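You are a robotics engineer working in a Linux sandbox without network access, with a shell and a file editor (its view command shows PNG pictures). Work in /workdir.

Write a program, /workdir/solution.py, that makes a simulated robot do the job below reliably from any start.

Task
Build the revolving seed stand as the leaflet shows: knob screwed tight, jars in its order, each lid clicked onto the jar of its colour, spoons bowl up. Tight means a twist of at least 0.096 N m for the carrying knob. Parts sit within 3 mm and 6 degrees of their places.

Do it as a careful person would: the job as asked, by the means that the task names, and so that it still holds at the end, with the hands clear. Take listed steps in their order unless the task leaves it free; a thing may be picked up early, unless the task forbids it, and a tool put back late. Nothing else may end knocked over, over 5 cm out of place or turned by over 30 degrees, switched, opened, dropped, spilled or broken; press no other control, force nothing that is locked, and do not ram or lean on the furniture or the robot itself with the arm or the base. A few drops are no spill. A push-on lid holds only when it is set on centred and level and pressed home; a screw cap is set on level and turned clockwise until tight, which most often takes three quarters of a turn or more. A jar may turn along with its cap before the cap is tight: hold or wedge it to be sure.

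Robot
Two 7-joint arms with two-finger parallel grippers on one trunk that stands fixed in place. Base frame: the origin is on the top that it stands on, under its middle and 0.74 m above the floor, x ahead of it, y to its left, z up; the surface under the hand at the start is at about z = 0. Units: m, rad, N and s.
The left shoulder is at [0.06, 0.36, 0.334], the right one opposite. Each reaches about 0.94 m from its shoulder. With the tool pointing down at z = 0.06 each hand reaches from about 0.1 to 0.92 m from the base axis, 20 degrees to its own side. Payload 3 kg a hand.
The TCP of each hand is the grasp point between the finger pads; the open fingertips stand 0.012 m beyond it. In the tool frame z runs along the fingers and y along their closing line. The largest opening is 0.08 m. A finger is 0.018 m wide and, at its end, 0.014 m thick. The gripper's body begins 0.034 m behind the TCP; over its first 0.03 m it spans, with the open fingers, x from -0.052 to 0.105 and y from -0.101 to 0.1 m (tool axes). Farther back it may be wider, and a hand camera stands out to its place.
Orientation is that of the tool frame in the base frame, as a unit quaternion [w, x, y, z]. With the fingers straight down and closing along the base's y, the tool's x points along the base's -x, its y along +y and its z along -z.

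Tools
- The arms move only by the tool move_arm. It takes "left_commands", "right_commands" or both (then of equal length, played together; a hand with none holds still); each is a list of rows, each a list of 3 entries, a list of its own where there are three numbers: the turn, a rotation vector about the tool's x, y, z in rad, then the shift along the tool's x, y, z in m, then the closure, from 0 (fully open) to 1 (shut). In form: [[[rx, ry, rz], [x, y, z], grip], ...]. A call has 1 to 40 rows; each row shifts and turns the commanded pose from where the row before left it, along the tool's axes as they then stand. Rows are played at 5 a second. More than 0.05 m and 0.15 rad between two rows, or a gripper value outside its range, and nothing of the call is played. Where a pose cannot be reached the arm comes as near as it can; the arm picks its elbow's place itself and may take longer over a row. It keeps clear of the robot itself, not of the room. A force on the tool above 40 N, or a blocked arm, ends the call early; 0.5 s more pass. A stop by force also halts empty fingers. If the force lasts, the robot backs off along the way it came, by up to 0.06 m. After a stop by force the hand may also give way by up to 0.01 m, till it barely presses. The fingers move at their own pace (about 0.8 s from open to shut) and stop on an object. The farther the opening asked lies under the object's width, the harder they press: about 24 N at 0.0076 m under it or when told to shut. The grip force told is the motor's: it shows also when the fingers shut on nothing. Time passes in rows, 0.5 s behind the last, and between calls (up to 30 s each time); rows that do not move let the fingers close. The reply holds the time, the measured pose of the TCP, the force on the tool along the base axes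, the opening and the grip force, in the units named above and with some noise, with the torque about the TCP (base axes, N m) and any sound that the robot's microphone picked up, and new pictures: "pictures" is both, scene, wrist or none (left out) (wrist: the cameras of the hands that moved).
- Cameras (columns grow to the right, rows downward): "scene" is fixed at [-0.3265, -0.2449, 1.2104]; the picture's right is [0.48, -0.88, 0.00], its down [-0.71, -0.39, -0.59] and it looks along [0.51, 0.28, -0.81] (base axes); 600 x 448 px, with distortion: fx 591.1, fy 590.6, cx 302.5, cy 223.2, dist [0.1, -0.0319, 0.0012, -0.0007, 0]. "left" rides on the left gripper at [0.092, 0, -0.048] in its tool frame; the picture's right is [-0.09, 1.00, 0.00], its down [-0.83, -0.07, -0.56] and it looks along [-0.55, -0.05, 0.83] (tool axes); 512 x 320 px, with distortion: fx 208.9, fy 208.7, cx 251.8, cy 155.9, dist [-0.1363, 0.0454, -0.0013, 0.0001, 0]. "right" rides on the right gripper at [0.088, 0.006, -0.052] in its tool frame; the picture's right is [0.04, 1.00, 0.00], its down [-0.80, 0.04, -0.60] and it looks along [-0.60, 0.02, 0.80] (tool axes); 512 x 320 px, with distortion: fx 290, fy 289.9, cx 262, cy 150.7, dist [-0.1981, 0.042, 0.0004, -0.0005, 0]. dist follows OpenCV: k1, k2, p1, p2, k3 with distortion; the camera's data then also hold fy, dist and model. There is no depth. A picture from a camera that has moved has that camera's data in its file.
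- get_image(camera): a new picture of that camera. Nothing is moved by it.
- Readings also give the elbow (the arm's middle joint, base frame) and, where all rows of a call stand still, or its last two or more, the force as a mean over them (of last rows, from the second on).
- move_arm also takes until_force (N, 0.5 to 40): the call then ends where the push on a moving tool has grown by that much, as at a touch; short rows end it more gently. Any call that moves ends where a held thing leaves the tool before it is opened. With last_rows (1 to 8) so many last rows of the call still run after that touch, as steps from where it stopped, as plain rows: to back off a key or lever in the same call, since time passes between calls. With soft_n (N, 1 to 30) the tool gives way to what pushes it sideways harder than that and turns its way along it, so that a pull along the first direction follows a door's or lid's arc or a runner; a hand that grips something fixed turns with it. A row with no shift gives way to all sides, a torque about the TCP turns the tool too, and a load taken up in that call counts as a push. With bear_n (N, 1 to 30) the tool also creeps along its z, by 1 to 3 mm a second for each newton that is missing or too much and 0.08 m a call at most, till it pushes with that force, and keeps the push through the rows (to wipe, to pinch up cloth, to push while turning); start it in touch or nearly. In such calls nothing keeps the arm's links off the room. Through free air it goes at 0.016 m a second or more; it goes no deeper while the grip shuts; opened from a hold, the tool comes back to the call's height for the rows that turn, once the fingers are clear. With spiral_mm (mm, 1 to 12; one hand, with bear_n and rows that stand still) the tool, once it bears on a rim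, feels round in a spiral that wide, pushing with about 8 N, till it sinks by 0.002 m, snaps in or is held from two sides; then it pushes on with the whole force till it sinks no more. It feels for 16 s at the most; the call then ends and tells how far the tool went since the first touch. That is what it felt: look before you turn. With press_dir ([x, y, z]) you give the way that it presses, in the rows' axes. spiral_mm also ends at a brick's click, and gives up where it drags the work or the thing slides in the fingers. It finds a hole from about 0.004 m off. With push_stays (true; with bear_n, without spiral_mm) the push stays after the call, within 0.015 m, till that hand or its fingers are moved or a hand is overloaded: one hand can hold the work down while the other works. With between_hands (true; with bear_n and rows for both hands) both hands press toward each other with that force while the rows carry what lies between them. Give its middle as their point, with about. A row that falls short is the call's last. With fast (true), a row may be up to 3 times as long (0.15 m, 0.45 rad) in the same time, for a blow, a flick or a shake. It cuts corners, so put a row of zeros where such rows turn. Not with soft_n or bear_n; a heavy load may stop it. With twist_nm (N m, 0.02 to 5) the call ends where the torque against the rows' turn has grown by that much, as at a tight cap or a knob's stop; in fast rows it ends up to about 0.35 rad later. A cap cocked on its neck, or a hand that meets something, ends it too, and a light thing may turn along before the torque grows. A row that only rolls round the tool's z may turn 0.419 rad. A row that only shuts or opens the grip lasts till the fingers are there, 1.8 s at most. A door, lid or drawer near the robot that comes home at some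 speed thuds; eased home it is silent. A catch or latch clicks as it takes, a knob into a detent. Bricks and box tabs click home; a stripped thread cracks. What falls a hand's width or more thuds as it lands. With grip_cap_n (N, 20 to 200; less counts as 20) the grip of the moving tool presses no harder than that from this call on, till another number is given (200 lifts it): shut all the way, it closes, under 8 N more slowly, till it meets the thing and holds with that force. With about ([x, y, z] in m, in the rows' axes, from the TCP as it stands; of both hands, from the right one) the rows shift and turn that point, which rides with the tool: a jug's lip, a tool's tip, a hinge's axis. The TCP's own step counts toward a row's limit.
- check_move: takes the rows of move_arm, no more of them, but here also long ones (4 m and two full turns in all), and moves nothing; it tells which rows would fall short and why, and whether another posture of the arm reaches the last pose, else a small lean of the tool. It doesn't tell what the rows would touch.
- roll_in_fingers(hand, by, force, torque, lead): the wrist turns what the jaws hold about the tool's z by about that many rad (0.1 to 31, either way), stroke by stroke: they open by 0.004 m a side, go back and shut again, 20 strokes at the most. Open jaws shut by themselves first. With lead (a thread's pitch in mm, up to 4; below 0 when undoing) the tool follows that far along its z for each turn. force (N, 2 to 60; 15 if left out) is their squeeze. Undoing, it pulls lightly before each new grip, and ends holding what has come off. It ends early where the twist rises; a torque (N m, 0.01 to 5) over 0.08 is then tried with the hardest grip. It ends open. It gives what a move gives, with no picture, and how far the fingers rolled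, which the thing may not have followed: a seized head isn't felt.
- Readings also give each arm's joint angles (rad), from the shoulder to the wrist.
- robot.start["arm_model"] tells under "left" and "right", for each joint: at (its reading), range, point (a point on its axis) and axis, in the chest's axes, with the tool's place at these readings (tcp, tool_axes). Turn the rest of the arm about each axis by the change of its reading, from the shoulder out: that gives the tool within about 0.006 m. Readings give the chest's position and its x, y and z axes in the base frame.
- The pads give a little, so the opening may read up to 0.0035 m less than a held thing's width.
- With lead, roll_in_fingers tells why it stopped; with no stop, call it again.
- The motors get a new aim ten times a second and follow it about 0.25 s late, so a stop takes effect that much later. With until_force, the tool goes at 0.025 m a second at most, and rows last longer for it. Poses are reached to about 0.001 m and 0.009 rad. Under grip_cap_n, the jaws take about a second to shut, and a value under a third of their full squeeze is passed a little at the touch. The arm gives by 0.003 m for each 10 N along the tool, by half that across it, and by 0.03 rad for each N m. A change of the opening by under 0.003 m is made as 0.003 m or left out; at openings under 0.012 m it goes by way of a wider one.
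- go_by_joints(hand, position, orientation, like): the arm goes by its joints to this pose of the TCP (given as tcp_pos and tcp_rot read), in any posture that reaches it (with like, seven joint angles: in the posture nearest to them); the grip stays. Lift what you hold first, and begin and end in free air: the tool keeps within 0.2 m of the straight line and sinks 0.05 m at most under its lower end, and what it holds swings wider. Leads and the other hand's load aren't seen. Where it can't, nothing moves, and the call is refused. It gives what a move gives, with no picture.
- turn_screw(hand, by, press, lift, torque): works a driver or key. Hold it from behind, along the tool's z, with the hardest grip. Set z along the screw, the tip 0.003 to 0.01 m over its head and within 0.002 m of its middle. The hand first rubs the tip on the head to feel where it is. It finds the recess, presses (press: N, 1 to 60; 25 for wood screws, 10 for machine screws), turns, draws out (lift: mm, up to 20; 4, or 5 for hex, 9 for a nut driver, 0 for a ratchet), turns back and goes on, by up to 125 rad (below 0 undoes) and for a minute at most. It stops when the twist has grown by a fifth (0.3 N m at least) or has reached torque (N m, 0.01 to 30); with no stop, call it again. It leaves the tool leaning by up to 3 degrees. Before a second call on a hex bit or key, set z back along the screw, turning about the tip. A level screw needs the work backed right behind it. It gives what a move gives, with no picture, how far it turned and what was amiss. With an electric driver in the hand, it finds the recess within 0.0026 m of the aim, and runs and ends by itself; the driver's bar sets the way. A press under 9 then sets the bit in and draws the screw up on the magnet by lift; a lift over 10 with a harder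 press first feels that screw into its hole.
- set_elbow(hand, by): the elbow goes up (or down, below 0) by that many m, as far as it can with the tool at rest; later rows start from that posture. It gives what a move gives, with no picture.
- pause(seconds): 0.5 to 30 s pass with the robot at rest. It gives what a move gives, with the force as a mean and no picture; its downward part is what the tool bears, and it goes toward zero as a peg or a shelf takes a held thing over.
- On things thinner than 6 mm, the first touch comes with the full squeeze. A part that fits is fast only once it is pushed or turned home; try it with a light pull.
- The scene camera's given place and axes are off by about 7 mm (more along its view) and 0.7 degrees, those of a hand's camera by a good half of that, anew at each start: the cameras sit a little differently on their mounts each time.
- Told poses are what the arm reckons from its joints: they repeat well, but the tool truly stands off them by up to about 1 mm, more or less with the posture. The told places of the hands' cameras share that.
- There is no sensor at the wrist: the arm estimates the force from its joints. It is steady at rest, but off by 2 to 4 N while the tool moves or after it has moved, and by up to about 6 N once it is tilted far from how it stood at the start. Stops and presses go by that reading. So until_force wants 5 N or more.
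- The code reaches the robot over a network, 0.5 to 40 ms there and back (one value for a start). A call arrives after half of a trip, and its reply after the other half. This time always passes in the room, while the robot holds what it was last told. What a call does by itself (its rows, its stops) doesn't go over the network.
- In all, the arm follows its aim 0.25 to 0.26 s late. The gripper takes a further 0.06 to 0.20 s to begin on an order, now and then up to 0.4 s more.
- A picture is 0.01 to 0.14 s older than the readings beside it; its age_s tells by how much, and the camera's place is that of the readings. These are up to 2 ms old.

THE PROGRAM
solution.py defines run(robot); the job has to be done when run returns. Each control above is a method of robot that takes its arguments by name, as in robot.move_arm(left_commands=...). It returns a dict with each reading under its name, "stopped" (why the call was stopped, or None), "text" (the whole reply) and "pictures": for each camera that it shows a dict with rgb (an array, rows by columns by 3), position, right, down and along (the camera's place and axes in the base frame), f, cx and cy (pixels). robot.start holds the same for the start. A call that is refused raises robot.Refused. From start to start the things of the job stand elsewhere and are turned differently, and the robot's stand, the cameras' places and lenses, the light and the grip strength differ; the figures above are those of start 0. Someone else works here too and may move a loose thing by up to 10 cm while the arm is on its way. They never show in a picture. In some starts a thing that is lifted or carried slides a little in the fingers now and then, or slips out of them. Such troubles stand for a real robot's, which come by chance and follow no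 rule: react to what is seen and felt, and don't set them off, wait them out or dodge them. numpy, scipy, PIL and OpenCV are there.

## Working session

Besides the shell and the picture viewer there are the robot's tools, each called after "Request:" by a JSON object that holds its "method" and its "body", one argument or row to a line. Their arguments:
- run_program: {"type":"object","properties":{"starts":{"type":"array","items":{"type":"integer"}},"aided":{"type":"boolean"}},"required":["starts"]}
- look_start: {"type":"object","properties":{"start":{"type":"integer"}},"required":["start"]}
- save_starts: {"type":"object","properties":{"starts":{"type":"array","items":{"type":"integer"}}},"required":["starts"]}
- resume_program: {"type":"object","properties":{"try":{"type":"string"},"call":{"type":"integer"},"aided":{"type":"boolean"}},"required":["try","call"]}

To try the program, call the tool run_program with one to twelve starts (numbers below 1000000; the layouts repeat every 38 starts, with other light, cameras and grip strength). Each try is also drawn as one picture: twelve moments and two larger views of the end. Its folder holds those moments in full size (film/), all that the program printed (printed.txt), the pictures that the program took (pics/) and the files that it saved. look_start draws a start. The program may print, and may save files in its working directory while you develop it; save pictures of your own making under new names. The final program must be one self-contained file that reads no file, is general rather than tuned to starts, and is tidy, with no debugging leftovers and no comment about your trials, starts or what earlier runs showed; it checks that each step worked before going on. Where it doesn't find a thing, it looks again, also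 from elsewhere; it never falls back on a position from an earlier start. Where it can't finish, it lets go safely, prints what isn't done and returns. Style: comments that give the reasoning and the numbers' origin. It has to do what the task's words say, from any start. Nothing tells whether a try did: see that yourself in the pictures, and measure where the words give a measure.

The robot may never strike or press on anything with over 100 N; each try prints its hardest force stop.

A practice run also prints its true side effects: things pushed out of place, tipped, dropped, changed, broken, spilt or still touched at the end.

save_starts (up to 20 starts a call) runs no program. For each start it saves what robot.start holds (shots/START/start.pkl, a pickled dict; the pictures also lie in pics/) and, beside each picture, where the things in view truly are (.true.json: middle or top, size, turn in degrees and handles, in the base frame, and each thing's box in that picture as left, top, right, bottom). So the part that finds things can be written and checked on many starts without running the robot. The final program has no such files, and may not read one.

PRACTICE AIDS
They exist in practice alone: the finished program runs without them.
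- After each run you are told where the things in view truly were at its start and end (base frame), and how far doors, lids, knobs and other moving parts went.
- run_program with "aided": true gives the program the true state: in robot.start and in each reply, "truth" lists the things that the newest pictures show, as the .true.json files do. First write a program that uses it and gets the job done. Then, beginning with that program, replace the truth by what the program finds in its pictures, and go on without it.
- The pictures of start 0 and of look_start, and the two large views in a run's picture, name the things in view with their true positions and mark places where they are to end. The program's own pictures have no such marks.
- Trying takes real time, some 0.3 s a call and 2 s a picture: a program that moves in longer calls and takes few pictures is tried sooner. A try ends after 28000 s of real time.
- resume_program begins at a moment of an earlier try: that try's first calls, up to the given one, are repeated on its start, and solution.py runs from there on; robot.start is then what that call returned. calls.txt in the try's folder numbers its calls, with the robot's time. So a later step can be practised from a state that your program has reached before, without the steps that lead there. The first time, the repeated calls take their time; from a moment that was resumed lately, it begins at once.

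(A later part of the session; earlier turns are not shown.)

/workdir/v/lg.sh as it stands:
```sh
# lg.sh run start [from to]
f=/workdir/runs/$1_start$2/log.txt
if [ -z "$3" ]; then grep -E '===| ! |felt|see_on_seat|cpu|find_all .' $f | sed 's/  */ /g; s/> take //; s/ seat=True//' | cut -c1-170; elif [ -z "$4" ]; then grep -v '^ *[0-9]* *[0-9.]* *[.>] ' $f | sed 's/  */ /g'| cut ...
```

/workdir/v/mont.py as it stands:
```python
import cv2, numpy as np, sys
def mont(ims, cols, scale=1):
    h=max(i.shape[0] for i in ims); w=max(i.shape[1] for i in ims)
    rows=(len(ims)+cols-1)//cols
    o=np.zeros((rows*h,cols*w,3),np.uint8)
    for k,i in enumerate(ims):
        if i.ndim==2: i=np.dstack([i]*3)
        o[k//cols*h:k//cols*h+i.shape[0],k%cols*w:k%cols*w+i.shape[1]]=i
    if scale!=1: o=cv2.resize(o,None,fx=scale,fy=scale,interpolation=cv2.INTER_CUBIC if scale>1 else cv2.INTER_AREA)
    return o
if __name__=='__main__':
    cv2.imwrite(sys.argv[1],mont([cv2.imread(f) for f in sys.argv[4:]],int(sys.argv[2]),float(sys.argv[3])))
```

```bash
cd /workdir && for s in 22 37 3; do echo == $s; sh v/lg.sh 034 $s | grep -E ' ! |===|cpu' | cut -c1-140; done
```

```text
== 22
 125 71.5 === foot right [121.5 199.1 66. -0.3 0.8] -> [ 336. -111. 66. 2.1 0.8] seat=False
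 210 156.7 === bearing left [ 298.7 -220.9 16.5 -1.6 0.7] -> [ 343.7 -117.1 32.8 -1.8 0.7]
 278 237.0 ! drive_home the bearing isn't home score 0.55 bearing[ 339.1 -112.5 16.1]t1.2 err[1. 1.5 1.2]T0
 315 271.9 === bearing left [ 336.1 -109.6 36.6 -1.8 0.7] -> [ 338.2 -114.6 32.8 -1.8 0.7]
 349 323.1 ! go_by_joints left [-2.72 1.44 2.38 2.64 -0.78 1.8 0.88] clock: 323.1
 374 333.9 === dish left [307.9 219.7 20. -0. 0.7] -> [ 338.1 -113.9 46.4 -1.8 0.7]
 377 337.0 ! see_part the dish isn't where it was score 0.27 dish[301.8 229.5 0. ]t0.0 err[ 4.8 -20.5 1.1]T0
 396 361.3 ! go_by_joints left [-2.68 1.48 2.37 2.64 -0.8 1.84 0.9 ] clock: 361.3
 451 413.1 === dish left [292.5 282.1 20.1 0. 0.7] -> [ 338.7 -111.2 46.4 -1.8 0.7]
 485 461.6 ! go_by_joints left [-2.7 1.46 2.38 2.64 -0.79 1.82 0.9 ] clock: 461.6
 493 461.6 === sleeve left [104. 4.6 16.2 -2.6 -0.4] -> [ 338. -112.8 60.7 -1.8 -0.4]
 576 546.8 === plate left [411.3 446.8 17. 1.3 0. ] -> [ 338.9 -112.6 76.6 0. 0. ]
 659 597.8 === knob right [465.6 51. 15.2 -0.6 0. ] -> [378. 183. 15.2 0. 0. ] seat=False
 771 659.0 === knob left [383.8 204.2 16.2 -1.6 -0.4] -> [378. 183. 47.2 1. 1.1] seat=False
 794 697.9 ! go_by_joints left [ 0.28 -1.32 -0.72 2.66 -0.7 1.69 0.77] clock: 697.9
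 825 719.4 === knob left [382.1 181.3 48. 0.8 0. ] -> [ 338.5 -112.5 127.8 0.3 0. ]
 984 981.7 === green jar left [250.2 -23.1 57. -0.3 0. ] -> [ 319.3 -151.1 86.3 -1.8 0. ]
1027 1045.3 ! go_by_joints left [-2.71 1.46 2.38 2.64 -0.79 1.82 0.89] clock: 1045.3
1045 1045.3 === pink jar left [111. -81.7 57. 0. 0. ] -> [312.1 -76.9 86.3 -3.9 0. ]
1106 1106.9 === yellow jar right [240.9 111.5 57. -0.3 0. ] -> [ 379.7 -108.2 86.3 -0.1 0. ]
1148 1152.0 ! drive_home the yellow jar isn't home score 0.57 knob[ 339.8 -110.2 81.9]t0.2 err[2.9 2.7 2.5]T0
1189 1196.3 === yellow jar left [ 380.4 -106.3 88.1 0.3 0. ] -> [ 381.4 -103.3 86.3 0.3 0. ]
1245 1247.2 === green lid left [ 318.2 -332.8 13.5 -1.3 0. ] -> [ 319.7 -150.9 96.5 -1.9 0. ]
1311 1303.6 === pink lid left [453.8 323.2 13.5 0.5 0. ] -> [312.1 -76.4 96.5 -4. 0. ]
1358 1366.9 ! go_by_joints left [-2.71 1.46 2.38 2.64 -0.79 1.82 0.89] clock: 1366.9
1378 1366.9 === yellow lid left [329.1 29.2 13.5 -1. 0. ] -> [ 379.4 -111.2 96.5 0.2 0. ]
1430 1421.6 === spoon 1 right [ 464.5 -100. 79.6 -1. 0. ] -> [361.8 -64.3 100.8 1.1 0. ]
1488 1488.5 ! drive_home the spoon 1 isn't seen on the stand score 0.08 spoon 1[358.5 -66. 32. ]t1.0 err[ -8.4 -48.6 80.6]T90
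1539 1566.6 ! go_by_joints left [-2.59 1.58 2.37 2.63 -0.85 1.93 0.98] clock: 1566.6
1557 1566.6 === spoon 1 left [ 478.5 -143.7 79.5 -0.8 0. ] -> [367.7 -62.5 100.8 -1.9 0. ]
1599 1613.3 ! drive_home the spoon 1 isn't home score 0.58 knob[ 337.5 -112.1 80.7]t0.1 err[0.5 0.9 1.7]T0
1669 1727.0 ! go_by_joints right [ 0.34 -1.38 -0.74 2.66 -0.74 1.74 0.81] clock: 1727.0
1708 1743.1 === spoon 1 right [462.4 -44.3 79.3 1.8 0. ] -> [364.2 -62.4 100.8 1.1 0. ]
1718 1757.8 ! take the hand met something on its way to the spoon 1 score 0.58 spoon 1[450.9 -49.2 7.9]t2.9 err[-3.4 1.8 0.6]T3
1805 1885.7 === spoon 1 left [362.8 -65.9 100.6 -2.1 0. ] -> [364. -62. 100.8 -2.1 0. ]
1834 1919.9 ! advance no hand can go on with the spoon 2 score 0.51 knob[ 339.3 -110.2 81.5]t0.1 err[2.3 2.7 2.5]T0
1868 1968.5 ! advance no hand can go on with the spoon 2 score 0.03 spoon 3[502.2 -42.8 8. ]t0.2 err[49.1 7.1 0.7]T0
1868 1968.5 < cpu 256
== 37
 83 99.6 === foot left [485.5 128.8 66. 0.8 0. ] -> [435. 105. 66. 0.8 0. ] seat=False
 129 135.5 === bearing left [508.3 246.8 16.5 1.8 0.7] -> [435.4 105.6 32.8 0.3 0.7]
 214 229.8 === dish left [237.7 537.4 20. -0.3 0.7] -> [435.3 106.3 46.4 0.5 0.7]
 301 305.3 === sleeve right [301.7 243.4 15. 2.6 0. ] -> [433.4 104.6 59.5 0. 0. ]
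 386 379.6 === plate left [428.7 373.4 17. 0.8 0. ] -> [432.9 103.9 76.6 0.5 0. ]
 462 421.2 === knob left [552.9 465.1 16.3 -2.3 0.8] -> [435. 366. 47.2 -2.4 -0.7] seat=False
 486 464.4 ! go_by_joints left [-2.71 1.44 2.38 2.63 -0.78 1.81 0.89] clock: 464.4
 513 474.9 === knob left [434. 365.8 48. 0.8 0. ] -> [433. 104.1 127.8 0.8 0. ]
 702 741.0 === green jar right [324.6 178.1 57. 0. 0. ] -> [475.7 109.1 86.3 -0. 0. ]
 764 799.4 === pink jar left [377.4 -16.5 57. -1.3 0. ] -> [416. 64.6 86.3 -1.8 0. ]
 824 850.0 === yellow jar right [127.3 15.3 57. 1. 0.4] -> [407.5 138.5 86.3 2.2 0.4]
 888 904.6 === green lid left [ 381.3 -209.1 13.5 -1.6 0. ] -> [474.6 108.3 96.5 0.2 0. ]
 952 960.9 === pink lid right [275. 354.5 13.5 0.5 0. ] -> [415.3 63.7 96.5 4.2 0. ]
 997 1029.0 ! go_by_joints right [-2.72 1.45 2.39 2.64 -0.78 1.81 0.88] clock: 1029.0
1016 1029.0 === yellow lid right [206. 86. 13.5 -0.3 0. ] -> [408.9 138.6 96.5 2.1 0. ]
1064 1090.5 ! go_by_joints right [-2.71 1.45 2.38 2.64 -0.78 1.81 0.89] clock: 1090.5
1086 1090.5 === spoon 1 right [454.4 -99.5 79.3 1.3 0. ] -> [379.3 93.7 100.8 0. 0. ]
1151 1148.7 === spoon 2 left [465.5 -50.8 79.2 -1.8 0. ] -> [451.8 155.4 100.8 1.1 0. ]
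1205 1216.5 ! go_by_joints left [ 0.08 -1.18 -0.63 2.68 -0.57 1.56 0.61] clock: 1216.5
1228 1216.5 === spoon 3 right [ 443.1 -148. 79.4 1.3 0. ] -> [466.7 60.4 100.8 2.1 0. ]
1271 1259.8 ! drive_home the spoon 3 isn't seen on the stand score 0.24 spoon 3[468.8 70.9 65.6]t1.4 err[-50.3 46.5 114.1]T90
1321 1320.4 ! advance no hand can go on with the spoon 3 score 0.03 spoon 3[476.5 8.6 8.2]t0.4 err[-41.2 -16.1 56.9]T90
1355 1358.3 ! advance no hand can go on with the spoon 3 score 0.24 spoon 3[589.3 195.2 3.2]t90.0 err[116.5 -7.2 -77.2]T2
1389 1396.2 ! advance no hand can go on with the spoon 3 score 0.4 spoon 3[547.9 -34.1 3.2]t90.0 err[ 4.8 -14.7 0.8]T90
1423 1434.3 ! advance no hand can go on with the spoon 3 score 0.21 spoon 3[596.3 218.6 3.2]t90.0 err[118.9 18.3 -77.2]T2
1457 1474.0 ! advance no hand can go on with the spoon 3 score 0.39 spoon 3[575.7 65.9 3.2]t90.0 err[57.8 91.9 0.8]T90
1491 1512.3 ! advance no hand can go on with the spoon 3 score 0.41 spoon 3[545.8 -32. 3.2]t90.0 err[ 2.7 -12.6 0.8]T90
1525 1549.3 ! advance no hand can go on with the spoon 3 score 0.34 spoon 3[548.4 -35.1 3.2]t90.0 err[ 5.7 -15.5 0.8]T90
1525 1549.3 < cpu 149
== 3
 74 98.2 === sleeve left [448.9 252.9 15. -0.3 0. ] -> [ 369. -102. 15. -0.3 0. ] seat=False
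 170 178.7 === bearing right [193.6 287.5 16.4 0. 0.7] -> [346.8 222.1 32.8 -0.8 0.7]
 221 247.4 ! lower the right arm stopped in row 5 (right hand): the force on the tool passed its limit at 54 N (the readings are from after 
 261 294.4 === bearing left [347. 222.5 32.7 -0. 0.7] -> [346.7 222.5 32.8 -0. 0.7]
 302 329.3 === dish left [157.8 512.2 20. 0.3 0.7] -> [347.3 222.3 46.4 0. 0.7]
 353 366.4 === sleeve right [ 367.5 -101.5 15. -0.3 0. ] -> [347.3 222.1 59.5 0.3 0. ]
 423 421.2 === plate left [362.6 410.5 19.4 0.5 0.4] -> [346.9 222.1 79. -0.3 0.4]
 509 456.4 === knob right [493.1 134.8 16.5 3.1 0.6] -> [ 369. -105. 16.5 -1.3 0.6] seat=False
 585 518.7 === knob right [ 376.8 -104.5 16.5 1.9 0.6] -> [ 369. -105. 48.3 2.9 -0.8] seat=False
 650 575.3 === knob right [ 374.5 -107.4 48. -0.5 0. ] -> [347. 222.2 127.8 2.4 0. ]
 848 860.8 === green jar right [207.4 79.3 57. -0.8 0.4] -> [362.7 183.2 86.3 -1. 0.4]
 894 939.9 ! go_by_joints right [-2.69 1.46 2.39 2.63 -0.78 1.83 0.89] clock: 939.9
 917 939.9 === pink jar right [308.8 -11.6 57. -0.5 0. ] -> [302.5 228.2 86.3 2.9 0. ]
 962 1001.6 ! go_by_joints right [-2.73 1.43 2.4 2.63 -0.76 1.8 0.87] clock: 1001.6
 983 1001.6 === yellow jar left [106.7 -44.8 57. 0.3 0.4] -> [372.7 256.2 86.3 0.7 0.4]
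1083 1054.7 === green lid left [ 68.3 233.4 20.8 -1.3 1. ] -> [348. -9. 20.8 0.8 1. ] seat=False
1136 1102.4 === green lid left [344.6 -11.4 13.5 0.5 0. ] -> [362.3 182.5 96.5 -1. 0. ]
1195 1152.0 === pink lid right [ 295.8 -187.2 15.9 0.8 0.4] -> [303.6 227.9 98.9 3. 0.4]
1216 1181.1 ! start the right arm out of reach score 0.55 knob[345.2 223. 80.2]t0.2 err[0.3 0.1 0.5]T0
1298 1258.2 === pink lid right [ 296.6 -187.6 15.9 1. 0.4] -> [304.8 228.3 98.9 3. 0.4]
1344 1315.5 ! go_by_joints right [-2.74 1.42 2.41 2.63 -0.75 1.8 0.86] clock: 1315.5
1365 1315.5 === yellow lid left [228.8 -56.6 15.9 0.8 0.4] -> [372.3 257.5 98.9 0.8 0.4]
1441 1367.9 === spoon 1 right [488.7 -67.2 79.5 1.6 0. ] -> [329.2 272.5 100.8 2.1 0. ]
1456 1387.8 ! approach the spoon 1 slipped out of the fingers score 0.56 spoon 1[488.2 -67.1 41.4]t0.5 err[-0.5 0.2 -0.1]T1
1553 1473.5 === spoon 1 right [501.9 -14.3 79.3 1.6 0. ] -> [326.7 272.6 100.8 1.9 0. ]
1622 1533.2 === spoon 2 left [504.9 35.9 79.6 -0.8 0. ] -> [399.5 212.5 100.8 -3.3 0. ]
1667 1591.5 ! advance no hand can go on with the spoon 3 score 0.51 knob[346.8 222.5 80.5]t0.2 err[ 1.8 -0.4 1.2]T0
1701 1629.6 ! advance no hand can go on with the spoon 3 score 0.17 spoon 3[512.6 329.6 3.2]t90.0 err[ 84. 156.1 -77.3]T1
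1735 1670.1 ! advance no hand can go on with the spoon 3 score 0.06 spoon 3[450.4 290.7 3.2]t90.0 err[ 51. 24.7 -77.3]T1
1769 1710.7 ! advance no hand can go on with the spoon 3 score 0.08 spoon 3[449.5 197.3 3.2]t90.0 err[ 22.9 25.2 -77.3]T1
1803 1751.6 ! advance no hand can go on with the spoon 3 score 0.02 spoon 3[423.8 301.1 3.2]t90.0 err[ 82.2 75.9 -77.3]T3
1803 1751.6 < cpu 168
```

```bash
cd /workdir && sh v/lg.sh 034 13 152 181 | cut -c1-120; echo; sh v/lg.sh 034 13 226 234 | cut -c1-120; sh v/lg.sh 034 13 280 287 | cut -c1-120; echo; sh v/lg.sh 034 3 195 222 | cut -c1-120
```

```text
 152 160.9 . pic 25
 152 160.9 < see_load 0.62 [-10.77 -0.13 12.93] [ 0.64 0. -0.76] bearing[182.5 24.2 103.4]t3.2 err[-0.2 0.3 -0.2]T2
 153 161.9 . r 2 {uf7} [182.9 24.4 103.9] F [-2. 0. 0.] M -0.17 w 36.7 34.2 
 154 164.0 . r 8 {uf7} [182.4 24.3 95.2] F [-3. 0. -1.] M -0.17 w 36.7 34.5 
 154 164.0 < start miss [-0.7 -0.1 68.7]
 155 165.6 . r 22 {uf10} [183.4 25. 85.6] F [-2. 1. -3.] M -0.09 w 36.7 33.7 stopped in row 5 (right hand): touch
 156 166.8 . r 28 {uf7} [183.4 25. 85.6] F [-3. 0. 0.] M -0.07 w 36.7 34.0 stopped in row 4 (right hand): touch
 157 168.0 . r 3 [183.2 24.6 84.5] F [-4. -2. 8.] M -0.14 w 36.7 33.8 
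 158 169.5 . r 5 [183.4 24.6 82.6] F [-4. 0. 10.] M -0.02 w 36.7 34.1 
 159 171.0 . r 5 [183.5 25.2 79.5] F [-2. -1. 7.] M -0.05 w 35.6 34.7 
 160 172.5 . r 5 [183.8 24.5 76.5] F [-2. -2. 11.] M -0.37 w 35.6 33.9 
 161 174.1 . r 5 [183.6 25. 73.7] F [-2. -2. 10.] M -0.28 w 35.6 33.8 
 162 175.6 . r 5 [183.8 24.7 70.6] F [-2. 1. 10.] M -0.11 w 35.6 33.8 
 163 177.1 . r 5 [183.4 24.8 67.5] F [-2. -1. 12.] M 0.1 w 35.6 34.4 
 164 178.6 . r 5 [183.6 24.4 64.3] F [-0. -2. 11.] M -0.25 w 35.6 34.0 
 165 180.1 . r 5 [183.8 24.9 59.6] F [-1. 2. 4.] M -0.05 w 35.6 34.6 
 166 181.7 . r 5 [184.4 24.6 57.1] F [-2. 1. 7.] M -0.41 w 35.6 34.1 
 167 183.2 . r 5 [183.9 25. 54.4] F [ 1. -1. 12.] M -0.1 w 35.6 34.3 
 168 184.7 . r 5 [184.2 24.5 51.8] F [-1. 1. 13.] M -0.29 w 35.6 34.1 
 169 186.2 . r 5 [183.8 24.8 48.3] F [ 0. -1. 13.] M 0.15 w 35.6 33.7 
 170 187.8 . r 5 [184.2 24.5 44.9] F [-1. -0. 14.] M -0.11 w 35.6 34.1 
 171 189.3 . r 5 [183.8 25.1 42.2] F [ 0. -0. 10.] M -0.04 w 35.6 34.1 
 172 190.8 . r 5 [184.1 24.3 38.7] F [-0. -3. 12.] M -0.43 w 35.6 34.0 
 173 192.3 . r 5 [183.7 25.1 35.6] F [-2. 1. 10.] M -0.01 w 35.6 34.1 
 174 193.8 . r 5 [184.1 24.5 32.4] F [ 2. -1. 8.] M -0.41 w 35.6 34.2 
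 175 195.4 . r 5 [183.7 24.9 29.5] F [-1. 0. 13.] M 0.04 w 35.6 34.1 
 176 196.9 . r 5 [183.9 24.3 25.8] F [ 1. -2. 13.] M -0.36 w 35.6 34.2 
 177 198.4 . r 5 [183.9 25.3 24.6] F [-1. -1. 17.] M -0.01 w 35.6 34.3 
 178 199.9 . r 5 [184.5 24.6 24.7] F [-2. -0. 31.] M -0.18 w 35.6 34.0 
 179 201.1 . r 5 [184.4 24.8 24.7] F [-3. -2. -1.] M -0.31 w 35.6 34.1 stopped in row 4 (right hand): the force on the t
 179 201.1 ! lower the right arm stopped in row 4 (right hand): the force on the tool passed its limit at 40 N (the read
 179 201.1 PRINT Setback: the right arm stopped in row 4 (right hand): the force on the tool passed its limit at 40 N (t
 180 202.0 . r 1 [184.2 24.8 24.7] F [-4. -2. -1.] M -0.3 w 44.7 0.1 
 181 203.7 . r 6 [184.2 24.5 83.7] F [-4. -2. -3.] M -0.29 w 44.7 0.1 

 226 257.5 . r 1 [182.9 24. 29.1] F [-3. 0. -2.] M 0.05 w 45.2 0.1 
 227 259.0 . r 1 [182.7 24.3 29.1] F [-3. 0. -2.] M -0.03 w 36.1 34.1 
 228 260.1 . r 8 {uf7} [182.9 24.3 29. ] F [-3. 0. -2.] M -0.02 w 36.1 33.7 stopped in row 3 (right hand): touch
 229 261.2 . r 3 [183.2 24.8 28.3] F [-2. -1. 6.] M -0.2 w 35.9 32.5 
 230 262.7 . r 5 [183.7 24.3 25.8] F [-2. -5. 10.] M -0.35 w 35.6 32.6 
 231 264.2 . r 5 [183.8 25. 24.6] F [-5. -4. 16.] M -0.23 w 35.6 32.1 
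 232 265.7 . r 5 [184.1 24.5 24.6] F [-5. -3. 27.] M -0.04 w 35.6 31.9 
 233 267.2 . r 5 [185.1 24.4 24.8] F [-3. -0. 0.] M 0.0 w 35.6 32.1 stopped in row 5 (right hand): the force on the tool
 233 267.2 ! lower the right arm stopped in row 5 (right hand): the force on the tool passed its limit at 40 N (the read
 233 267.2 PRINT Setback: the right arm stopped in row 5 (right hand): the force on the tool passed its limit at 40 N (t
 234 268.7 . r 1 [184.2 24.8 24.6] F [-4. 2. -1.] M -0.03 w 44.7 0.1 
 280 326.6 . r 1 [184. 23.2 25.9] F [-3. 0. 0.] M 0.03 w 36.4 33.9 
 281 327.8 . r 5 {uf7} [184. 23.1 25.9] F [-3. 0. 0.] M 0.04 w 36.4 33.6 stopped in row 3 (right hand): touch
 282 328.9 . r 3 [185.1 23.5 25.2] F [-3. -3. 8.] M -0.42 w 35.6 31.4 
 283 330.4 . r 5 [184.9 23.3 24.2] F [-7. -1. 17.] M 0.11 w 35.6 31.3 
 284 331.9 . r 5 [185.3 24.2 24.5] F [-3. -3. 27.] M -0.25 w 35.6 31.1 
 285 333.4 . r 5 [185.8 23.3 24.4] F [-7. -6. 35.] M 0.05 w 35.6 31.7 
 286 334.5 . r 5 [185.9 23.5 24.4] F [-3. -0. -1.] M -0.22 w 35.6 30.8 stopped in row 3 (right hand): the force on the t
 286 334.5 ! lower the right arm stopped in row 3 (right hand): the force on the tool passed its limit at 42 N (the read
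 286 334.5 PRINT Setback: the right arm stopped in row 3 (right hand): the force on the tool passed its limit at 42 N (t
 287 335.4 . r 1 [185.9 23.5 24.4] F [-3. 0. -1.] M -0.22 w 44.7 0.1 

 195 207.7 . r 30 {uf7} [348.1 220.9 95.4] F [ 0. 0. -0.] M 0.2 w 35.5 38.3 stopped in row 4 (right hand): touch
 196 208.8 . r 3 [348.4 221.4 94.5] F [2. 2. 4.] M 0.38 w 35.5 37.8 
 197 210.5 . r 5 [347.3 220.9 91.3] F [-2. -4. 6.] M 0.21 w 35.5 37.5 
 198 212.0 . r 5 [348.3 221.9 89.8] F [ 0. -2. 9.] M 0.1 w 35.5 37.8 
 199 213.5 . r 5 [347.6 220.7 88.1] F [-4. -6. 12.] M 0.22 w 35.5 38.1 
 200 215.1 . r 5 [348.6 222.2 86.1] F [-2. -2. 13.] M 0.17 w 35.5 38.1 
 201 216.6 . r 5 [347.6 221. 83.2] F [-5. -7. 19.] M 0.09 w 35.5 37.4 
 202 218.1 . r 5 [348.6 222.2 80.2] F [-2. -2. 17.] M 0.04 w 35.5 37.5 
 203 219.7 . r 5 [347.4 221.1 77. ] F [-6. -5. 19.] M 0.17 w 35.5 37.5 
 204 221.2 . r 5 [348.3 222.4 74.1] F [-4. -2. 16.] M 0.14 w 35.5 38.4 
 205 222.8 . r 5 [347.4 221.1 70.5] F [-5. -5. 17.] M 0.26 w 35.5 38.1 
 206 224.3 . r 5 [348.5 222.2 67.6] F [-3. -2. 17.] M 0.31 w 35.5 37.4 
 207 225.8 . r 5 [347.4 220.9 64. ] F [-6. -6. 17.] M 0.1 w 35.5 38.2 
 208 227.3 . r 5 [348.5 222.3 61. ] F [-3. -2. 16.] M 0.21 w 35.5 37.6 
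 209 229.0 . r 5 [347.4 221.2 57.5] F [-4. -4. 17.] M 0.21 w 35.5 37.4 
 210 230.5 . r 5 [348.4 222.2 54.6] F [-3. -2. 18.] M 0.18 w 35.5 37.7 
 211 232.0 . r 5 [347.4 221.2 51.1] F [-2. -4. 17.] M 0.3 w 35.5 37.7 
 212 233.6 . r 5 [348.7 222.2 48. ] F [-3. -2. 16.] M 0.09 w 35.5 37.7 
 213 235.1 . r 5 [347.3 221.1 44.7] F [-4. -5. 17.] M 0.22 w 35.5 37.6 
 214 236.6 . r 5 [348.5 222.2 41.8] F [-4. -3. 18.] M 0.08 w 35.5 38.1 
 215 238.3 . r 5 [347.4 221.2 38. ] F [-3. -3. 14.] M 0.27 w 35.5 38.0 
 216 239.8 . r 5 [348.6 222.2 35.4] F [-4. -2. 16.] M 0.19 w 35.5 37.9 
 217 241.4 . r 5 [347.6 221. 31.5] F [-5. -5. 18.] M 0.2 w 35.5 38.0 
 218 242.9 . r 5 [348.8 222. 29.6] F [-3. 0. 19.] M -0.1 w 35.6 37.6 
 219 244.4 . r 5 [347.5 221.3 29.8] F [-5. -5. 27.] M 0.39 w 35.5 37.8 
 220 245.9 . r 5 [348.7 222.5 29.7] F [-7. -4. 34.] M -0.28 w 35.5 37.6 
 221 247.4 . r 5 [348. 220.7 29.7] F [-1. -2. 1.] M 0.26 w 35.5 37.8 stopped in row 5 (right hand): the force on the too
 221 247.4 ! lower the right arm stopped in row 5 (right hand): the force on the tool passed its limit at 54 N (the read
 221 247.4 PRINT Setback: the right arm stopped in row 5 (right hand): the force on the tool passed its limit at 54 N (t
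 222 249.2 . r 1 [348. 220.7 29.7] F [-1. 1. -1.] M 0.18 w 44.5 0.2 
```

```bash
cd /workdir && for s in 3 13 22 32 35 37; do echo == $s; grep -E 'calibrate' runs/034_start$s/log.txt | sed 's/  */ /g' | cut -c1-150; done; grep -E 'see_part|see_stand' runs/034_start22/log.txt | sed 's/  */ /g' | cut -c1-120 | awk 'NR%2==0'
```

```text
== 3
 54 56.3 > calibrate [ 0.26 -4.51 5.86 6.61 0.17 -1.11]
 74 98.2 < calibrate ('left', np.float64(-0.1), array([-2.11, -3.57, 1.99, 5.12, 2.99, 1.09]))
 150 142.3 > calibrate [-0.01 1.84 0.25 0.3 5.78 2.8 ]
 170 178.7 < calibrate ('right', np.float64(-0.5), array([ 1.84, 1.87, -3.31, -2.9 , 5.88, -1.2 ]))
== 13
 62 55.1 > calibrate [ 4.63 -1.09 3.55 -0.9 -1.31 1.04]
 82 89.0 < calibrate ('right', np.float64(-6.6), array([ 3.59, -3.05, 4.28, -2.64, -0.27, 0.53]))
== 22
 115 53.8 > calibrate [-1.73 -3.69 -0.22 1.28 -0.8 -7.86]
 125 71.5 < calibrate ('right', np.float64(-7.3), array([0., 0., 0., 0., 0., 0.]))
 190 112.6 > calibrate [-1.8 3.36 -7.71 -4.71 3.82 3.5 ]
 210 156.7 < calibrate ('left', np.float64(-6.9), array([-1.28, 1.11, -7.11, -8.08, 3.64, 2.45]))
== 32
 123 52.3 > calibrate [ 2.15 0.36 -11.02 0.01 2.8 0.54]
 144 97.3 < calibrate ('left', np.float64(-6.6), array([ 1.81, -1.17, -9.72, -1.55, 3.16, -0.08]))
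 985 356.7 > calibrate [ 2.97 2.09 -8.77 -8.87 4.8 8.24]
1005 466.1 < calibrate ('right', np.float64(-6.4), array([ 2. , 2.27, -8.06, -7.18, 7.44, 3.03]))
== 35
 63 51.8 > calibrate [ 3.02 4.34 2.29 7.28 0.49 -8.76]
 83 86.5 < calibrate ('right', np.float64(-0.8), array([ 4.63, 5.63, -0.94, 9.44, -3.29, -5.72]))
 160 158.8 > calibrate [ 7.57 4.29 2.77 9.4 1.27 -4.84]
 180 199.8 < calibrate ('left', np.float64(0.4), array([ 6.07, 2.87, -1.14, 3.73, 0.58, -1.41]))
== 37
 63 54.6 > calibrate [ 1.39 3.78 -0.08 -1.42 -0.31 3.24]
 83 99.6 < calibrate ('left', np.float64(-5.3), array([ 1.38, 3.28, -0.18, -2.03, 1.3 , 0.9 ]))
 281 270.5 > calibrate [ 3.39 -4.22 -0.34 4.89 -3.41 -4.96]
 301 305.3 < calibrate ('right', np.float64(-5.4), array([ 3.48, -3.95, -0.23, 5.07, -3.95, -5.35]))
 213 160.9 < see_part 0.65 bearing[ 300.1 -221.1 -0. ]t0.0 err[ 1.1 -1.1 1.1]T0
 278 237.0 < see_stand 0.55 foot[ 340.1 -116.1 0.2]t0.0 err[ 2.1 -2. 0.8]T0
 318 280.1 < see_part 0.75 bearing[ 338.8 -113.4 20.1]t1.3 err[0.7 0.7 5.2]T0
 374 333.9 < see_stand 0.73 foot[ 337.9 -113.1 -0. ]t0.1 err[-0.1 1. 0.6]T0
 411 373.9 < see_stand 0.58 foot[ 338.7 -111.3 0.2]t0.1 err[0.7 2.7 0.4]T0
 454 416.6 < see_part 0.6 dish[289.3 278. 0.1]t0.1 err[ 1.3 -0. 1.2]T0
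 497 471.4 < see_part 0.63 sleeve[103.1 0.3 0. ]t0.0 err[ 0.1 -0.7 0.6]T0
 548 529.3 < see_stand 0.72 foot[ 339.1 -112.6 0. ]t0.1 err[1. 0.4 0.6]T0
 579 551.7 < see_part 0.77 plate[410.8 446.4 0.1]t0.0 err[-0.2 0.4 1.2]T0
 667 612.6 < see_part 0.33 knob[454.6 25. 11.9]t86.0 err[ 6. -3. 0.6]T86
 833 727.6 < see_part 0.69 knob[376.3 181.1 0. ]t0.0 err[-0.7 1.1 1. ]T0
 963 973.5 < see_stand 0.68 foot[ 337.1 -112. 0.4]t0.3 err[-0.1 1.1 1. ]T0 plate yaw -114.1 t0.1 [-0.24 0.08 59.12]
1000 1007.2 < see_stand 0.71 foot[ 337.5 -112. 0.3]t0.2 err[0.4 1.1 0.9]T0 plate yaw -114.2 t0.3 [-0.27 0.11 59.18]
1048 1054.9 < see_part 0.47 pink jar[111.4 -83.4 0. ]t0.0 err[0.4 0.6 1.1]T0
1085 1095.0 < see_stand 0.71 foot[ 337.1 -112.6 0.9]t0.2 err[-0.1 0.4 1.5]T0 plate yaw -114.3 t0.1 [-0.14 0.13 59.57]
1123 1128.9 < see_stand 0.62 foot[ 340.5 -110.2 1.6]t0.2 err[3.3 2.8 1.8]T0 plate yaw -114.7 t0.4 [-0.36 0.17 60.54]
1183 1186.4 < see_stand 0.46 foot[ 339.8 -110. 2.7]t0.2 err[2.7 2.9 2.9]T0 plate yaw -111.2 t0.4 [-0.92 0.19 60.9 ]
1205 1217.7 < see_stand 0.70 foot[ 337. -112.5 1.9]t0.1 err[-0.1 0.4 2.5]T0 plate yaw -114.4 t1.0 [-0.65 -0.02 60.02]
1249 1259.0 < see_part 0.55 green lid[ 316.9 -335.7 0. ]t0.0 err[0.9 0.3 1.1]T0
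1289 1294.6 < see_stand 0.58 foot[ 337.8 -112.3 1.1]t0.1 err[0.7 0.7 1.7]T0 plate yaw -116.7 t1.1 [-0.3 0.06 59.25]
1331 1331.0 < see_stand 0.57 foot[ 337.5 -112.4 0.9]t0.2 err[0.4 0.6 1.5]T0 plate yaw -116.8 t0.6 [-0.34 0.17 59.45]
1381 1374.6 < see_part 0.64 yellow lid[329. 30. 0.]t0.0 err[1. 1. 1.1]T0
1422 1413.1 < see_stand 0.59 foot[ 337. -112.3 0.9]t0.2 err[-0.1 0.7 1.5]T0 plate yaw -118.3 t0.2 [-0.37 0. 59.32]
1451 1444.6 < see_stand 0.55 foot[ 336.4 -108.5 1.2]t0.2 err[-0.7 4.6 1.4]T0 plate yaw -118.6 t0.2 [-0.46 -0.02 59.83]
1522 1521.0 < see_stand 0.41 foot[ 339.9 -110.4 2.2]t0.2 err[2.8 2.6 2.4]T0 plate yaw -119.0 t1.1 [-0.59 -0.05 60.84]
1578 1590.4 < see_stand 0.56 foot[ 337.5 -112.3 1.7]t0.2 err[0.4 0.8 2.3]T0 plate yaw -119.7 t0.6 [-0.54 -0.29 60.27]
1632 1643.1 < see_stand 0.41 foot[ 341.7 -108.4 1.2]t0.2 err[4.6 4.6 1.4]T0 plate yaw -118.5 t0.4 [-0.59 -0.45 59.76]
1666 1692.6 < see_stand 0.40 foot[ 340.5 -109.3 2. ]t0.2 err[3.4 3.7 2.2]T0 plate yaw -118.9 t1.8 [-1.59 -0.31 60.63]
1753 1792.4 < see_stand 0.41 foot[ 342.4 -109.4 2. ]t0.2 err[5.3 3.7 2.2]T0 plate yaw -118.0 t2.2 [-2.2 -0.12 60.66]
1813 1895.5 < see_part 0.44 spoon 1[366.4 -64.9 29. ]t2.3 err[1.4 0.6 0.1]T0
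1866 1949.1 < see_stand 0.38 foot[ 341.8 -108.9 2.3]t0.2 err[4.6 4.2 2.5]T0 plate yaw -118.7 t1.1 [-2.22 -1.11 60.85]
```

```bash
cd /workdir && sh v/lg.sh 034 22 1445 1489 | grep -v check | cut -c1-150; sh v/lg.sh 034 37 1240 1272 | grep -v check | cut -c1-150
```

```text
1445 1441.8 . r 21 [317.6 -40.1 214.2] F [-1. -1. -0.] M -0.01 w 5.0 44.8 
1446 1441.8 . pic 157
1448 1443.4 . r 5 [406. -88.7 214.3] F [-1. -1. 1.] M 0.04 w 5.0 44.7 
1449 1443.4 . pic 158
1451 1444.6 . r 3 [361.5 -64.5 214.6] F [-0. -2. 0.] M -0.1 w 5.0 44.5 
1451 1444.6 < see_stand 0.55 foot[ 336.4 -108.5 1.2]t0.2 err[-0.7 4.6 1.4]T0 plate yaw -118.6 t0.2 [-0.46 -0.02 59.83]
1453 1447.3 . r 2 [361.8 -64.7 214.5] F [-1. -2. 0.] M -0.08 w 5.0 44.7 
1454 1450.4 . r 13 {uf7} [363.5 -61.5 152.8] F [-2. -1. 1.] M 0.1 w 5.0 45.1 
1454 1450.4 > see_load [ 6.22 1.82 71.56] [-0.08 -0.02 -1. ]
1455 1450.4 . pic 159
1455 1450.4 < see_load 0.46 [ 6.79 2.3 71.46] [-0.08 -0.03 -1. ] spoon 1[360.9 -61.6 88.3]t1.6 err[-0.7 1.1 1. ]T3
1456 1451.4 . r 2 {uf7} [364.5 -61.5 144.5] F [-2. -2. 1.] M 0.02 w 5.0 44.8 
1457 1453.7 . r 19 {uf7} [364.6 -61. 138.6] F [ 0. -2. 3.] M 0.02 w 5.0 45.1 stopped in row 9 (right hand): touch
1458 1454.9 . r 3 [364.3 -61.4 148.1] F [-1. -1. 0.] M -0.1 w 5.0 45.1 
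1459 1455.8 . r 2 {uf7} [367.4 -61.8 152.3] F [-1. -1. 0.] M -0.06 w 5.0 45.5 
1459 1455.8 > see_load [ 6.79 2.3 71.46] [-0.08 -0.03 -1. ]
1460 1455.8 . pic 160
1460 1455.8 < see_load 0.35 [10.1 2.99 71. ] [-0.12 -0.04 -0.99] spoon 1[362.7 -64. 88. ]t3.2 err[-0.6 -0.1 1.6]T3
1461 1456.8 . r 2 {uf7} [368.1 -61.6 143.3] F [-0. -1. 1.] M 0.03 w 5.0 45.1 
1462 1457.5 . r 1 [368.2 -61.6 143.5] F [-0. -1. 1.] M 0.03 w 5.0 45.3 
1463 1461.9 . r 18 {uf7} [369. -60.5 125.4] F [-0. -0. 2.] M 0.07 w 5.0 44.6 stopped in row 18 (right hand): touch
1464 1463.4 . r 5 [368.8 -59.8 147.8] F [-1. -1. -0.] M 0.0 w 5.0 45.0 
1465 1464.3 . r 2 {uf7} [366.5 -58.2 152.6] F [-3. -2. 0.] M 0.01 w 5.0 45.5 
1465 1464.3 > see_load [10.1 2.99 71. ] [-0.12 -0.04 -0.99]
1466 1464.3 . pic 161
1466 1464.3 < see_load 0.36 [13.63 2.83 70.48] [-0.17 -0.03 -0.98] spoon 1[361.8 -61.5 88.3]t3.4 err[-1.6 -1. 1.9]T5
1467 1465.3 . r 2 {uf7} [366.7 -58.4 143.2] F [-0. -1. 2.] M 0.06 w 5.0 45.0 
1468 1469.8 . r 18 {uf7} [367.2 -58.4 125.1] F [-2. -1. 3.] M 0.07 w 5.0 45.6 stopped in row 18 (right hand): touch
1469 1471.3 . r 5 [367. -58.2 148.6] F [-2. -1. -1.] M -0.01 w 5.0 44.9 
1470 1472.2 . r 2 {uf7} [363.6 -57.8 152.6] F [-1. -2. -1.] M 0.11 w 5.0 45.3 
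1470 1472.2 > see_load [13.63 2.83 70.48] [-0.17 -0.03 -0.98]
1471 1472.2 . pic 162
1471 1472.2 < see_load 0.45 [ 9.8 2.99 71.08] [-0.12 -0.04 -0.99] spoon 1[362.3 -54.3 88.2]t3.5 err[-0.4 0.6 1.8]T8
1472 1473.2 . r 2 {uf7} [363.4 -59.5 143.1] F [-2. -1. 1.] M 0.18 w 5.0 45.1 
1473 1477.3 . r 18 {uf7} [364. -58.6 124.9] F [-1. -2. 6.] M 0.16 w 5.0 44.8 
1473 1477.3 < start miss [-1.1 3.1 31.2]
1474 1478.5 . r 10 {uf10} [364.8 -57.5 124.8] F [-1. -1. 4.] M 0.08 w 5.0 45.3 stopped in row 3 (right hand): touch
1475 1479.8 . r 31 {uf7} [364.3 -57.6 124.8] F [-1. -1. 3.] M 0.05 w 5.0 45.1 stopped in row 4 (right hand): touch
1476 1480.5 . r 1 [363.6 -58. 125.3] F [-0. 0. 2.] M 0.06 w 5.0 45.3 
1476 1480.5 < lower felt 31.6
1477 1481.9 . r 1 [363.6 -58. 125. ] F [-1. -1. 2.] M 0.03 w 13.9 0.1 
1478 1483.7 . r 6 [363.1 -58.5 184.6] F [-2. -1. -0.] M -0.1 w 13.9 0.1 
1482 1485.2 . r 2 [318.6 -36.1 184.7] F [-1. -2. 0.] M 0.08 w 79.5 0.1 
1483 1485.2 . pic 163
1485 1487.3 . r 4 [405. -85.8 184.4] F [-2. -2. 1.] M 0.16 w 79.5 0.1 
1486 1487.3 . pic 164
1488 1488.5 . r 3 [360.9 -60.4 184.7] F [-0. -2. 1.] M 0.04 w 79.5 0.0 
1488 1488.5 < see_on_seat False 0.08 spoon 1[358.5 -66. 32. ]t1.0 err[ -8.4 -48.6 80.6]T90
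1488 1488.5 ! drive_home the spoon 1 isn't seen on the stand score 0.08 spoon 1[358.5 -66. 32. ]t1.0 err[ -8.4 -48.6 80.6]T90
1488 1488.5 PRINT Setback: the spoon 1 isn't seen on the stand.
1240 1232.1 . r 6 [ 443.2 -147.4 108.8] F [-1. -2. -2.] M -0.32 w 6.1 25.7 
1240 1232.1 > see_load [-0.61 -0. 71.28] [ 0. 0. -1.]
1241 1232.1 . pic 128
1241 1232.1 < see_load 0.54 [-0.24 0.44 71.37] [-0.01 -0.01 -1. ] spoon 3[ 442.8 -147.3 42.8]t0.9 err[0.2 0.4 0.4]T0
1243 1234.9 . r 11 [421.9 36.6 216.2] F [-2. -1. -1.] M 0.01 w 6.1 25.6 
1244 1234.9 . pic 129
1246 1236.5 . r 5 [510. 84.6 216.6] F [-2. -2. 1.] M 0.01 w 6.1 26.0 
1247 1236.5 . pic 130
1249 1237.7 . r 3 [466.2 60.3 216. ] F [-3. -2. -1.] M -0.08 w 6.1 26.3 
1249 1237.7 < see_stand 0.47 foot[432.7 103.8 0.1]t0.1 err[-0.2 -0.2 0.2]T0 plate yaw 17.5 t0.7 [ 0.2 -0.47 59.96]
1252 1240.7 . r 4 [473.6 66.7 215.7] F [-1. -2. -3.] M -0.11 w 6.1 25.8 
1253 1243.9 . r 13 {uf7} [472.9 66.8 155.1] F [-1. -3. -1.] M 0.1 w 6.1 26.1 
1253 1243.9 > see_load [-0.24 0.44 71.37] [-0.01 -0.01 -1. ]
1254 1243.9 . pic 131
1254 1243.9 < see_load 0.53 [ 0.66 0.58 71.37] [-0.03 -0.01 -1. ] spoon 3[472.8 66.5 89.1]t1.3 err[-1. 0.4 0.7]T1
1255 1244.8 . r 2 {uf7} [474.2 65.8 145.7] F [-3. -2. -3.] M 0.08 w 6.1 26.0 
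1256 1249.0 . r 18 {uf7} [474.5 67. 126.2] F [-1. -2. 3.] M -0.22 w 6.1 26.6 
1256 1249.0 < start miss [ 0. 0.9 30.9]
1257 1250.2 . r 9 {uf10} [474.7 67.5 126.1] F [-1. -2. 1.] M -0.26 w 6.1 26.3 stopped in row 4 (right hand): touch
1258 1251.7 . r 31 {uf7} [474.2 67. 126.1] F [-2. -2. 0.] M -0.22 w 6.1 25.7 stopped in row 5 (right hand): touch
1259 1252.4 . r 1 [473.4 66.3 126.3] F [-2. -2. 1.] M -0.23 w 6.1 25.6 
1259 1252.4 < lower felt 31.0
1260 1253.9 . r 1 [473.4 66.4 125.4] F [-3. -1. -1.] M -0.31 w 15.0 0.0 
1261 1255.6 . r 6 [473.8 65.8 185.9] F [-2. -4. -2.] M -0.26 w 15.0 0.0 
1265 1257.1 . r 2 [437.7 31.2 185.7] F [-1. -2. -0.] M -0.03 w 80.0 0.1 
1266 1257.1 . pic 132
1268 1258.5 . r 4 [507.6 102.3 185.8] F [-1. -3. -2.] M -0.05 w 80.0 0.1 
1269 1258.5 . pic 133
1271 1259.8 . r 3 [472.6 66.8 185.5] F [-2. -1. -0.] M -0.19 w 80.0 0.2 
1271 1259.8 < see_on_seat False 0.24 spoon 3[468.8 70.9 65.6]t1.4 err[-50.3 46.5 114.1]T90
1271 1259.8 ! drive_home the spoon 3 isn't seen on the stand score 0.24 spoon 3[468.8 70.9 65.6]t1.4 err[-50.3 46.5 114.1]T90
1271 1259.8 PRINT Setback: the spoon 3 isn't seen on the stand.
```

```bash
cd /workdir && cat v/show.py v/off.py; cat v/crop.py; grep -E 'see_stand' runs/034_start37/log.txt | sed 's/  */ /g' | cut -c1-120 | sed -n '6,30p'; python3 v/show.py 034 37 129 130 131 132
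```

```text
# show.py run start i j k ... -> /tmp/s.png with believed outlines
exec(open('/workdir/v/off.py').read())
def load(run,st): return pickle.load(open(f'/workdir/runs/{run}_start{st}/log.pkl','rb'))
def state(L,i,j=None):
    j=min(i+2,len(L)-1) if j is None else j
    R=Room(); R.shoulders=SH; p=L[j]
    for t in R.parts+[R.leaflet,R.wall,R.block]: t.place,t.axes=p['things'][t.name]
    R.built=[t for t in R.parts if t.name in p['built']]; R.clockwise=True
    return R
def view(L,i,j=None):
    p=L[i]; q=p if j is None else L[j]; a=FA(p['hand'],q['table']); a.mount=q['mount']; return views_of([p],{p['hand']:a})[0]
if __name__=='__main__' and len(sys.argv)>3 and sys.argv[0].endswith('show.py'):
    L=load(*sys.argv[1:3]); ims=[]
    for s in sys.argv[3:]:
        i=int(s.split(':')[0]); R=state(L,i,int(s.split(':')[1]) if ':' in s else i)
        im=draw(view(L,i),R.solids(),2,R.screens).copy(); cv2.putText(im,s,(10,30),0,1,(0,255,0),2); ims.append(im)
    cv2.imwrite('/tmp/s.png',mont(ims,2 if len(ims)<5 else 3,.85 if len(ims)<5 else .6))
import pickle,time,sys,os
sys.path.insert(0,'/workdir/v')
for f in ('p1_base','p2_things','p2_vision','p2_room','p3_arm'): exec(compile(open(f'/workdir/dev/{f}.py').read(),f'/workdir/dev/{f}.py','exec'))
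from mont import mont
np.set_printoptions(precision=2,suppress=True,linewidth=200)
class FA:
    def __init__(s,side,table=-5.): s.side=side; s.mount=np.zeros(6); s.table=table
def views_of(L,arms):
    out=[]
    for p in L:
        a=arms[p['hand']]
        if isinstance(p['tcp'],tuple): a.tcp,a.axes,a.width=p['tcp'][0]*1000-a.table*UP,p['tcp'][1],p.get('w',.08)*1000
        else: a.tcp,a.axes,a.width=p['tcp']-a.table*UP,p['axes'],p['w']
        out.append(View(a,p))
    return out
NAMES={'iron stand foot':'foot','thrust bearing':'bearing','turning dish':'dish','spacer sleeve':'sleeve','jar plate':'plate','carrying knob':'knob','seed spoon':'spoon','steel canister lid':'canister'}
def tname(n): return NAMES.get(n,n.replace('seed ','').replace('jar lid','lid'))
def draw(view,things,k=2,others=()):
    im=cv2.resize(view.picture['rgb'][...,::-1],None,fx=k,fy=k,interpolation=cv2.INTER_CUBIC); im[cv2.resize(view.clear,None,fx=k,fy=k)<.5,0]=160
    for t in things:
        if t.place is None: continue
        P,n=view.outline([t],[o for o in others if o is not t])
        for q in (view.project(P).clip(-99,999)+.5)*k-.5: cv2.circle(im,(int(q[0]*8),int(q[1]*8)),5,(0,0,255),-1,cv2.LINE_AA,3)
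    return im[::-1,::-1]
SH=[np.array([60,360,334.]),np.array([60,-360,334.])]
# crop.py run start x y z first last [half]  -> crops about a place
exec(open('/workdir/v/show.py').read().split("if __name__")[0])
def crops(L,P,idx,half=45,n=6,things=None):
    o=[]
    for i in idx:
        v=view(L,i); q=v.project(np.array([P],float))[0]
        if sample(v.clear,q[None])[0,0]<1: continue
        im=v.picture['rgb'][...,::-1] if things is None else draw(v,things,1)[::-1,::-1]
        o.append((np.linalg.norm(v.eye-P)/L[i]['f'],cv2.resize(cv2.getRectSubPix(np.ascontiguousarray(im),(2*half,2*half),tuple(q)),(270,270),interpolation=cv2.INTER_CUBIC)[::-1,::-1]))
    return [x[1] for x in sorted(o,key=lambda x:x[0])[:n]]
 354 363.8 < see_stand 0.63 foot[432.8 103.9 0. ]t0.1 err[-0.1 -0.1 0.1]T0
 386 379.6 < see_stand 0.67 foot[432.9 104.1 -0.4]t0.1 err[-0.1 0.1 -0.2]T0
 417 412.8 < see_stand 0.58 foot[432.9 104.1 -0.4]t0.1 err[-0.1 0.1 -0.2]T0
 534 495.1 < see_stand 0.53 foot[432.5 104.3 0. ]t0.1 err[-0.4 0.4 0.2]T0 plate yaw 6.8 t0.1 [ 0.06 0.08 60.15]
 666 734.5 < see_stand 0.63 foot[432.9 104. 0. ]t0.1 err[-0.1 0.1 0.2]T0 plate yaw 6.8 t0.1 [ 0.1 0.01 60.22]
 722 769.1 < see_stand 0.63 foot[433.1 103.9 -0.2]t0.1 err[ 0.2 -0. -0.1]T0 plate yaw 6.5 t0.2 [ 0.14 -0.04 60.01]
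 743 790.3 < see_stand 0.65 foot[432.9 104.1 0.1]t0.1 err[-0. 0.1 0.2]T0 plate yaw 6.6 t0.3 [ 0.16 -0.04 59.91]
 781 820.6 < see_stand 0.68 foot[432.7 104. 0.2]t0.2 err[-0.2 -0. 0.4]T0 plate yaw 6.5 t0.7 [ 0.13 -0.1 59.86]
 803 841.7 < see_stand 0.66 foot[432.9 103.9 0.3]t0.2 err[ 0. -0.1 0.5]T0 plate yaw 6.3 t0.2 [ 0.06 -0.07 59.81]
 842 873.1 < see_stand 0.63 foot[432.6 104. 0.2]t0.2 err[-0.2 -0. 0.3]T0 plate yaw 6.4 t0.6 [ 0.05 -0. 59.85]
 866 895.5 < see_stand 0.63 foot[432.7 103.8 0.2]t0.1 err[-0.2 -0.2 0.3]T0 plate yaw 5.3 t0.5 [ 0.09 -0.07 59.81]
 907 931.4 < see_stand 0.61 foot[433.2 104.2 0.7]t0.1 err[0.3 0.2 0.9]T0 plate yaw 5.5 t0.4 [ 0.14 -0.06 60. ]
 935 954.1 < see_stand 0.61 foot[432.7 103.9 0.6]t0.2 err[-0.1 -0.1 0.8]T0 plate yaw 7.2 t0.5 [ 0.13 -0.12 59.86]
 969 991.8 < see_stand 0.68 foot[432.7 103.4 0.4]t0.2 err[-0.1 -0.6 0.5]T0 plate yaw 7.3 t0.9 [ 0.1 -0.18 59.79]
 993 1011.8 < see_stand 0.64 foot[432.8 103.7 0.4]t0.2 err[-0. -0.3 0.5]T0 plate yaw 6.1 t0.3 [ 0.26 -0.14 59.87]
1034 1053.8 < see_stand 0.62 foot[432.9 103.9 0.4]t0.2 err[ 0. -0.2 0.5]T0 plate yaw 6.3 t0.3 [ 0.37 0.01 59.84]
1061 1076.5 < see_stand 0.60 foot[432.9 103.5 0. ]t0.1 err[ 0. -0.5 0.1]T0 plate yaw 9.0 t0.7 [ 0.53 -0.18 59.64]
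1107 1115.7 < see_stand 0.49 foot[433.3 103.6 -0.1]t0.1 err[ 0.4 -0.4 -0. ]T0 plate yaw 9.1 t0.4 [ 0.19 -0.18 59.83]
1130 1140.0 < see_stand 0.43 foot[433. 103.8 -0. ]t0.1 err[ 0.1 -0.2 0.1]T0 plate yaw 9.1 t0.5 [-0.27 -0.19 59.93]
1172 1175.3 < see_stand 0.62 foot[433.3 104.1 -0. ]t0.1 err[0.4 0.1 0.2]T0 plate yaw 9.8 t0.6 [-0.05 -0.18 60.03]
1202 1206.0 < see_stand 0.54 foot[433.3 104.1 0.3]t0.1 err[0.3 0.1 0.5]T0 plate yaw 6.8 t0.5 [ 0.02 -0.24 59.92]
1249 1237.7 < see_stand 0.47 foot[432.7 103.8 0.1]t0.1 err[-0.2 -0.2 0.2]T0 plate yaw 17.5 t0.7 [ 0.2 -0.47 59.96]
1305 1292.6 < see_stand 0.52 foot[433.1 104.7 0. ]t0.1 err[0.2 0.7 0.1]T0 plate yaw 7.3 t0.3 [-0.39 0.04 59.8 ]
1353 1347.5 < see_stand 0.51 foot[433.6 104.6 0.2]t0.1 err[0.6 0.6 0.3]T0 plate yaw 6.9 t0.4 [-0.66 0.07 59.81]
1387 1384.5 < see_stand 0.52 foot[433.3 104.6 0.2]t0.1 err[0.4 0.6 0.3]T0 plate yaw 7.0 t0.6 [-0.89 0.29 59.62]
```

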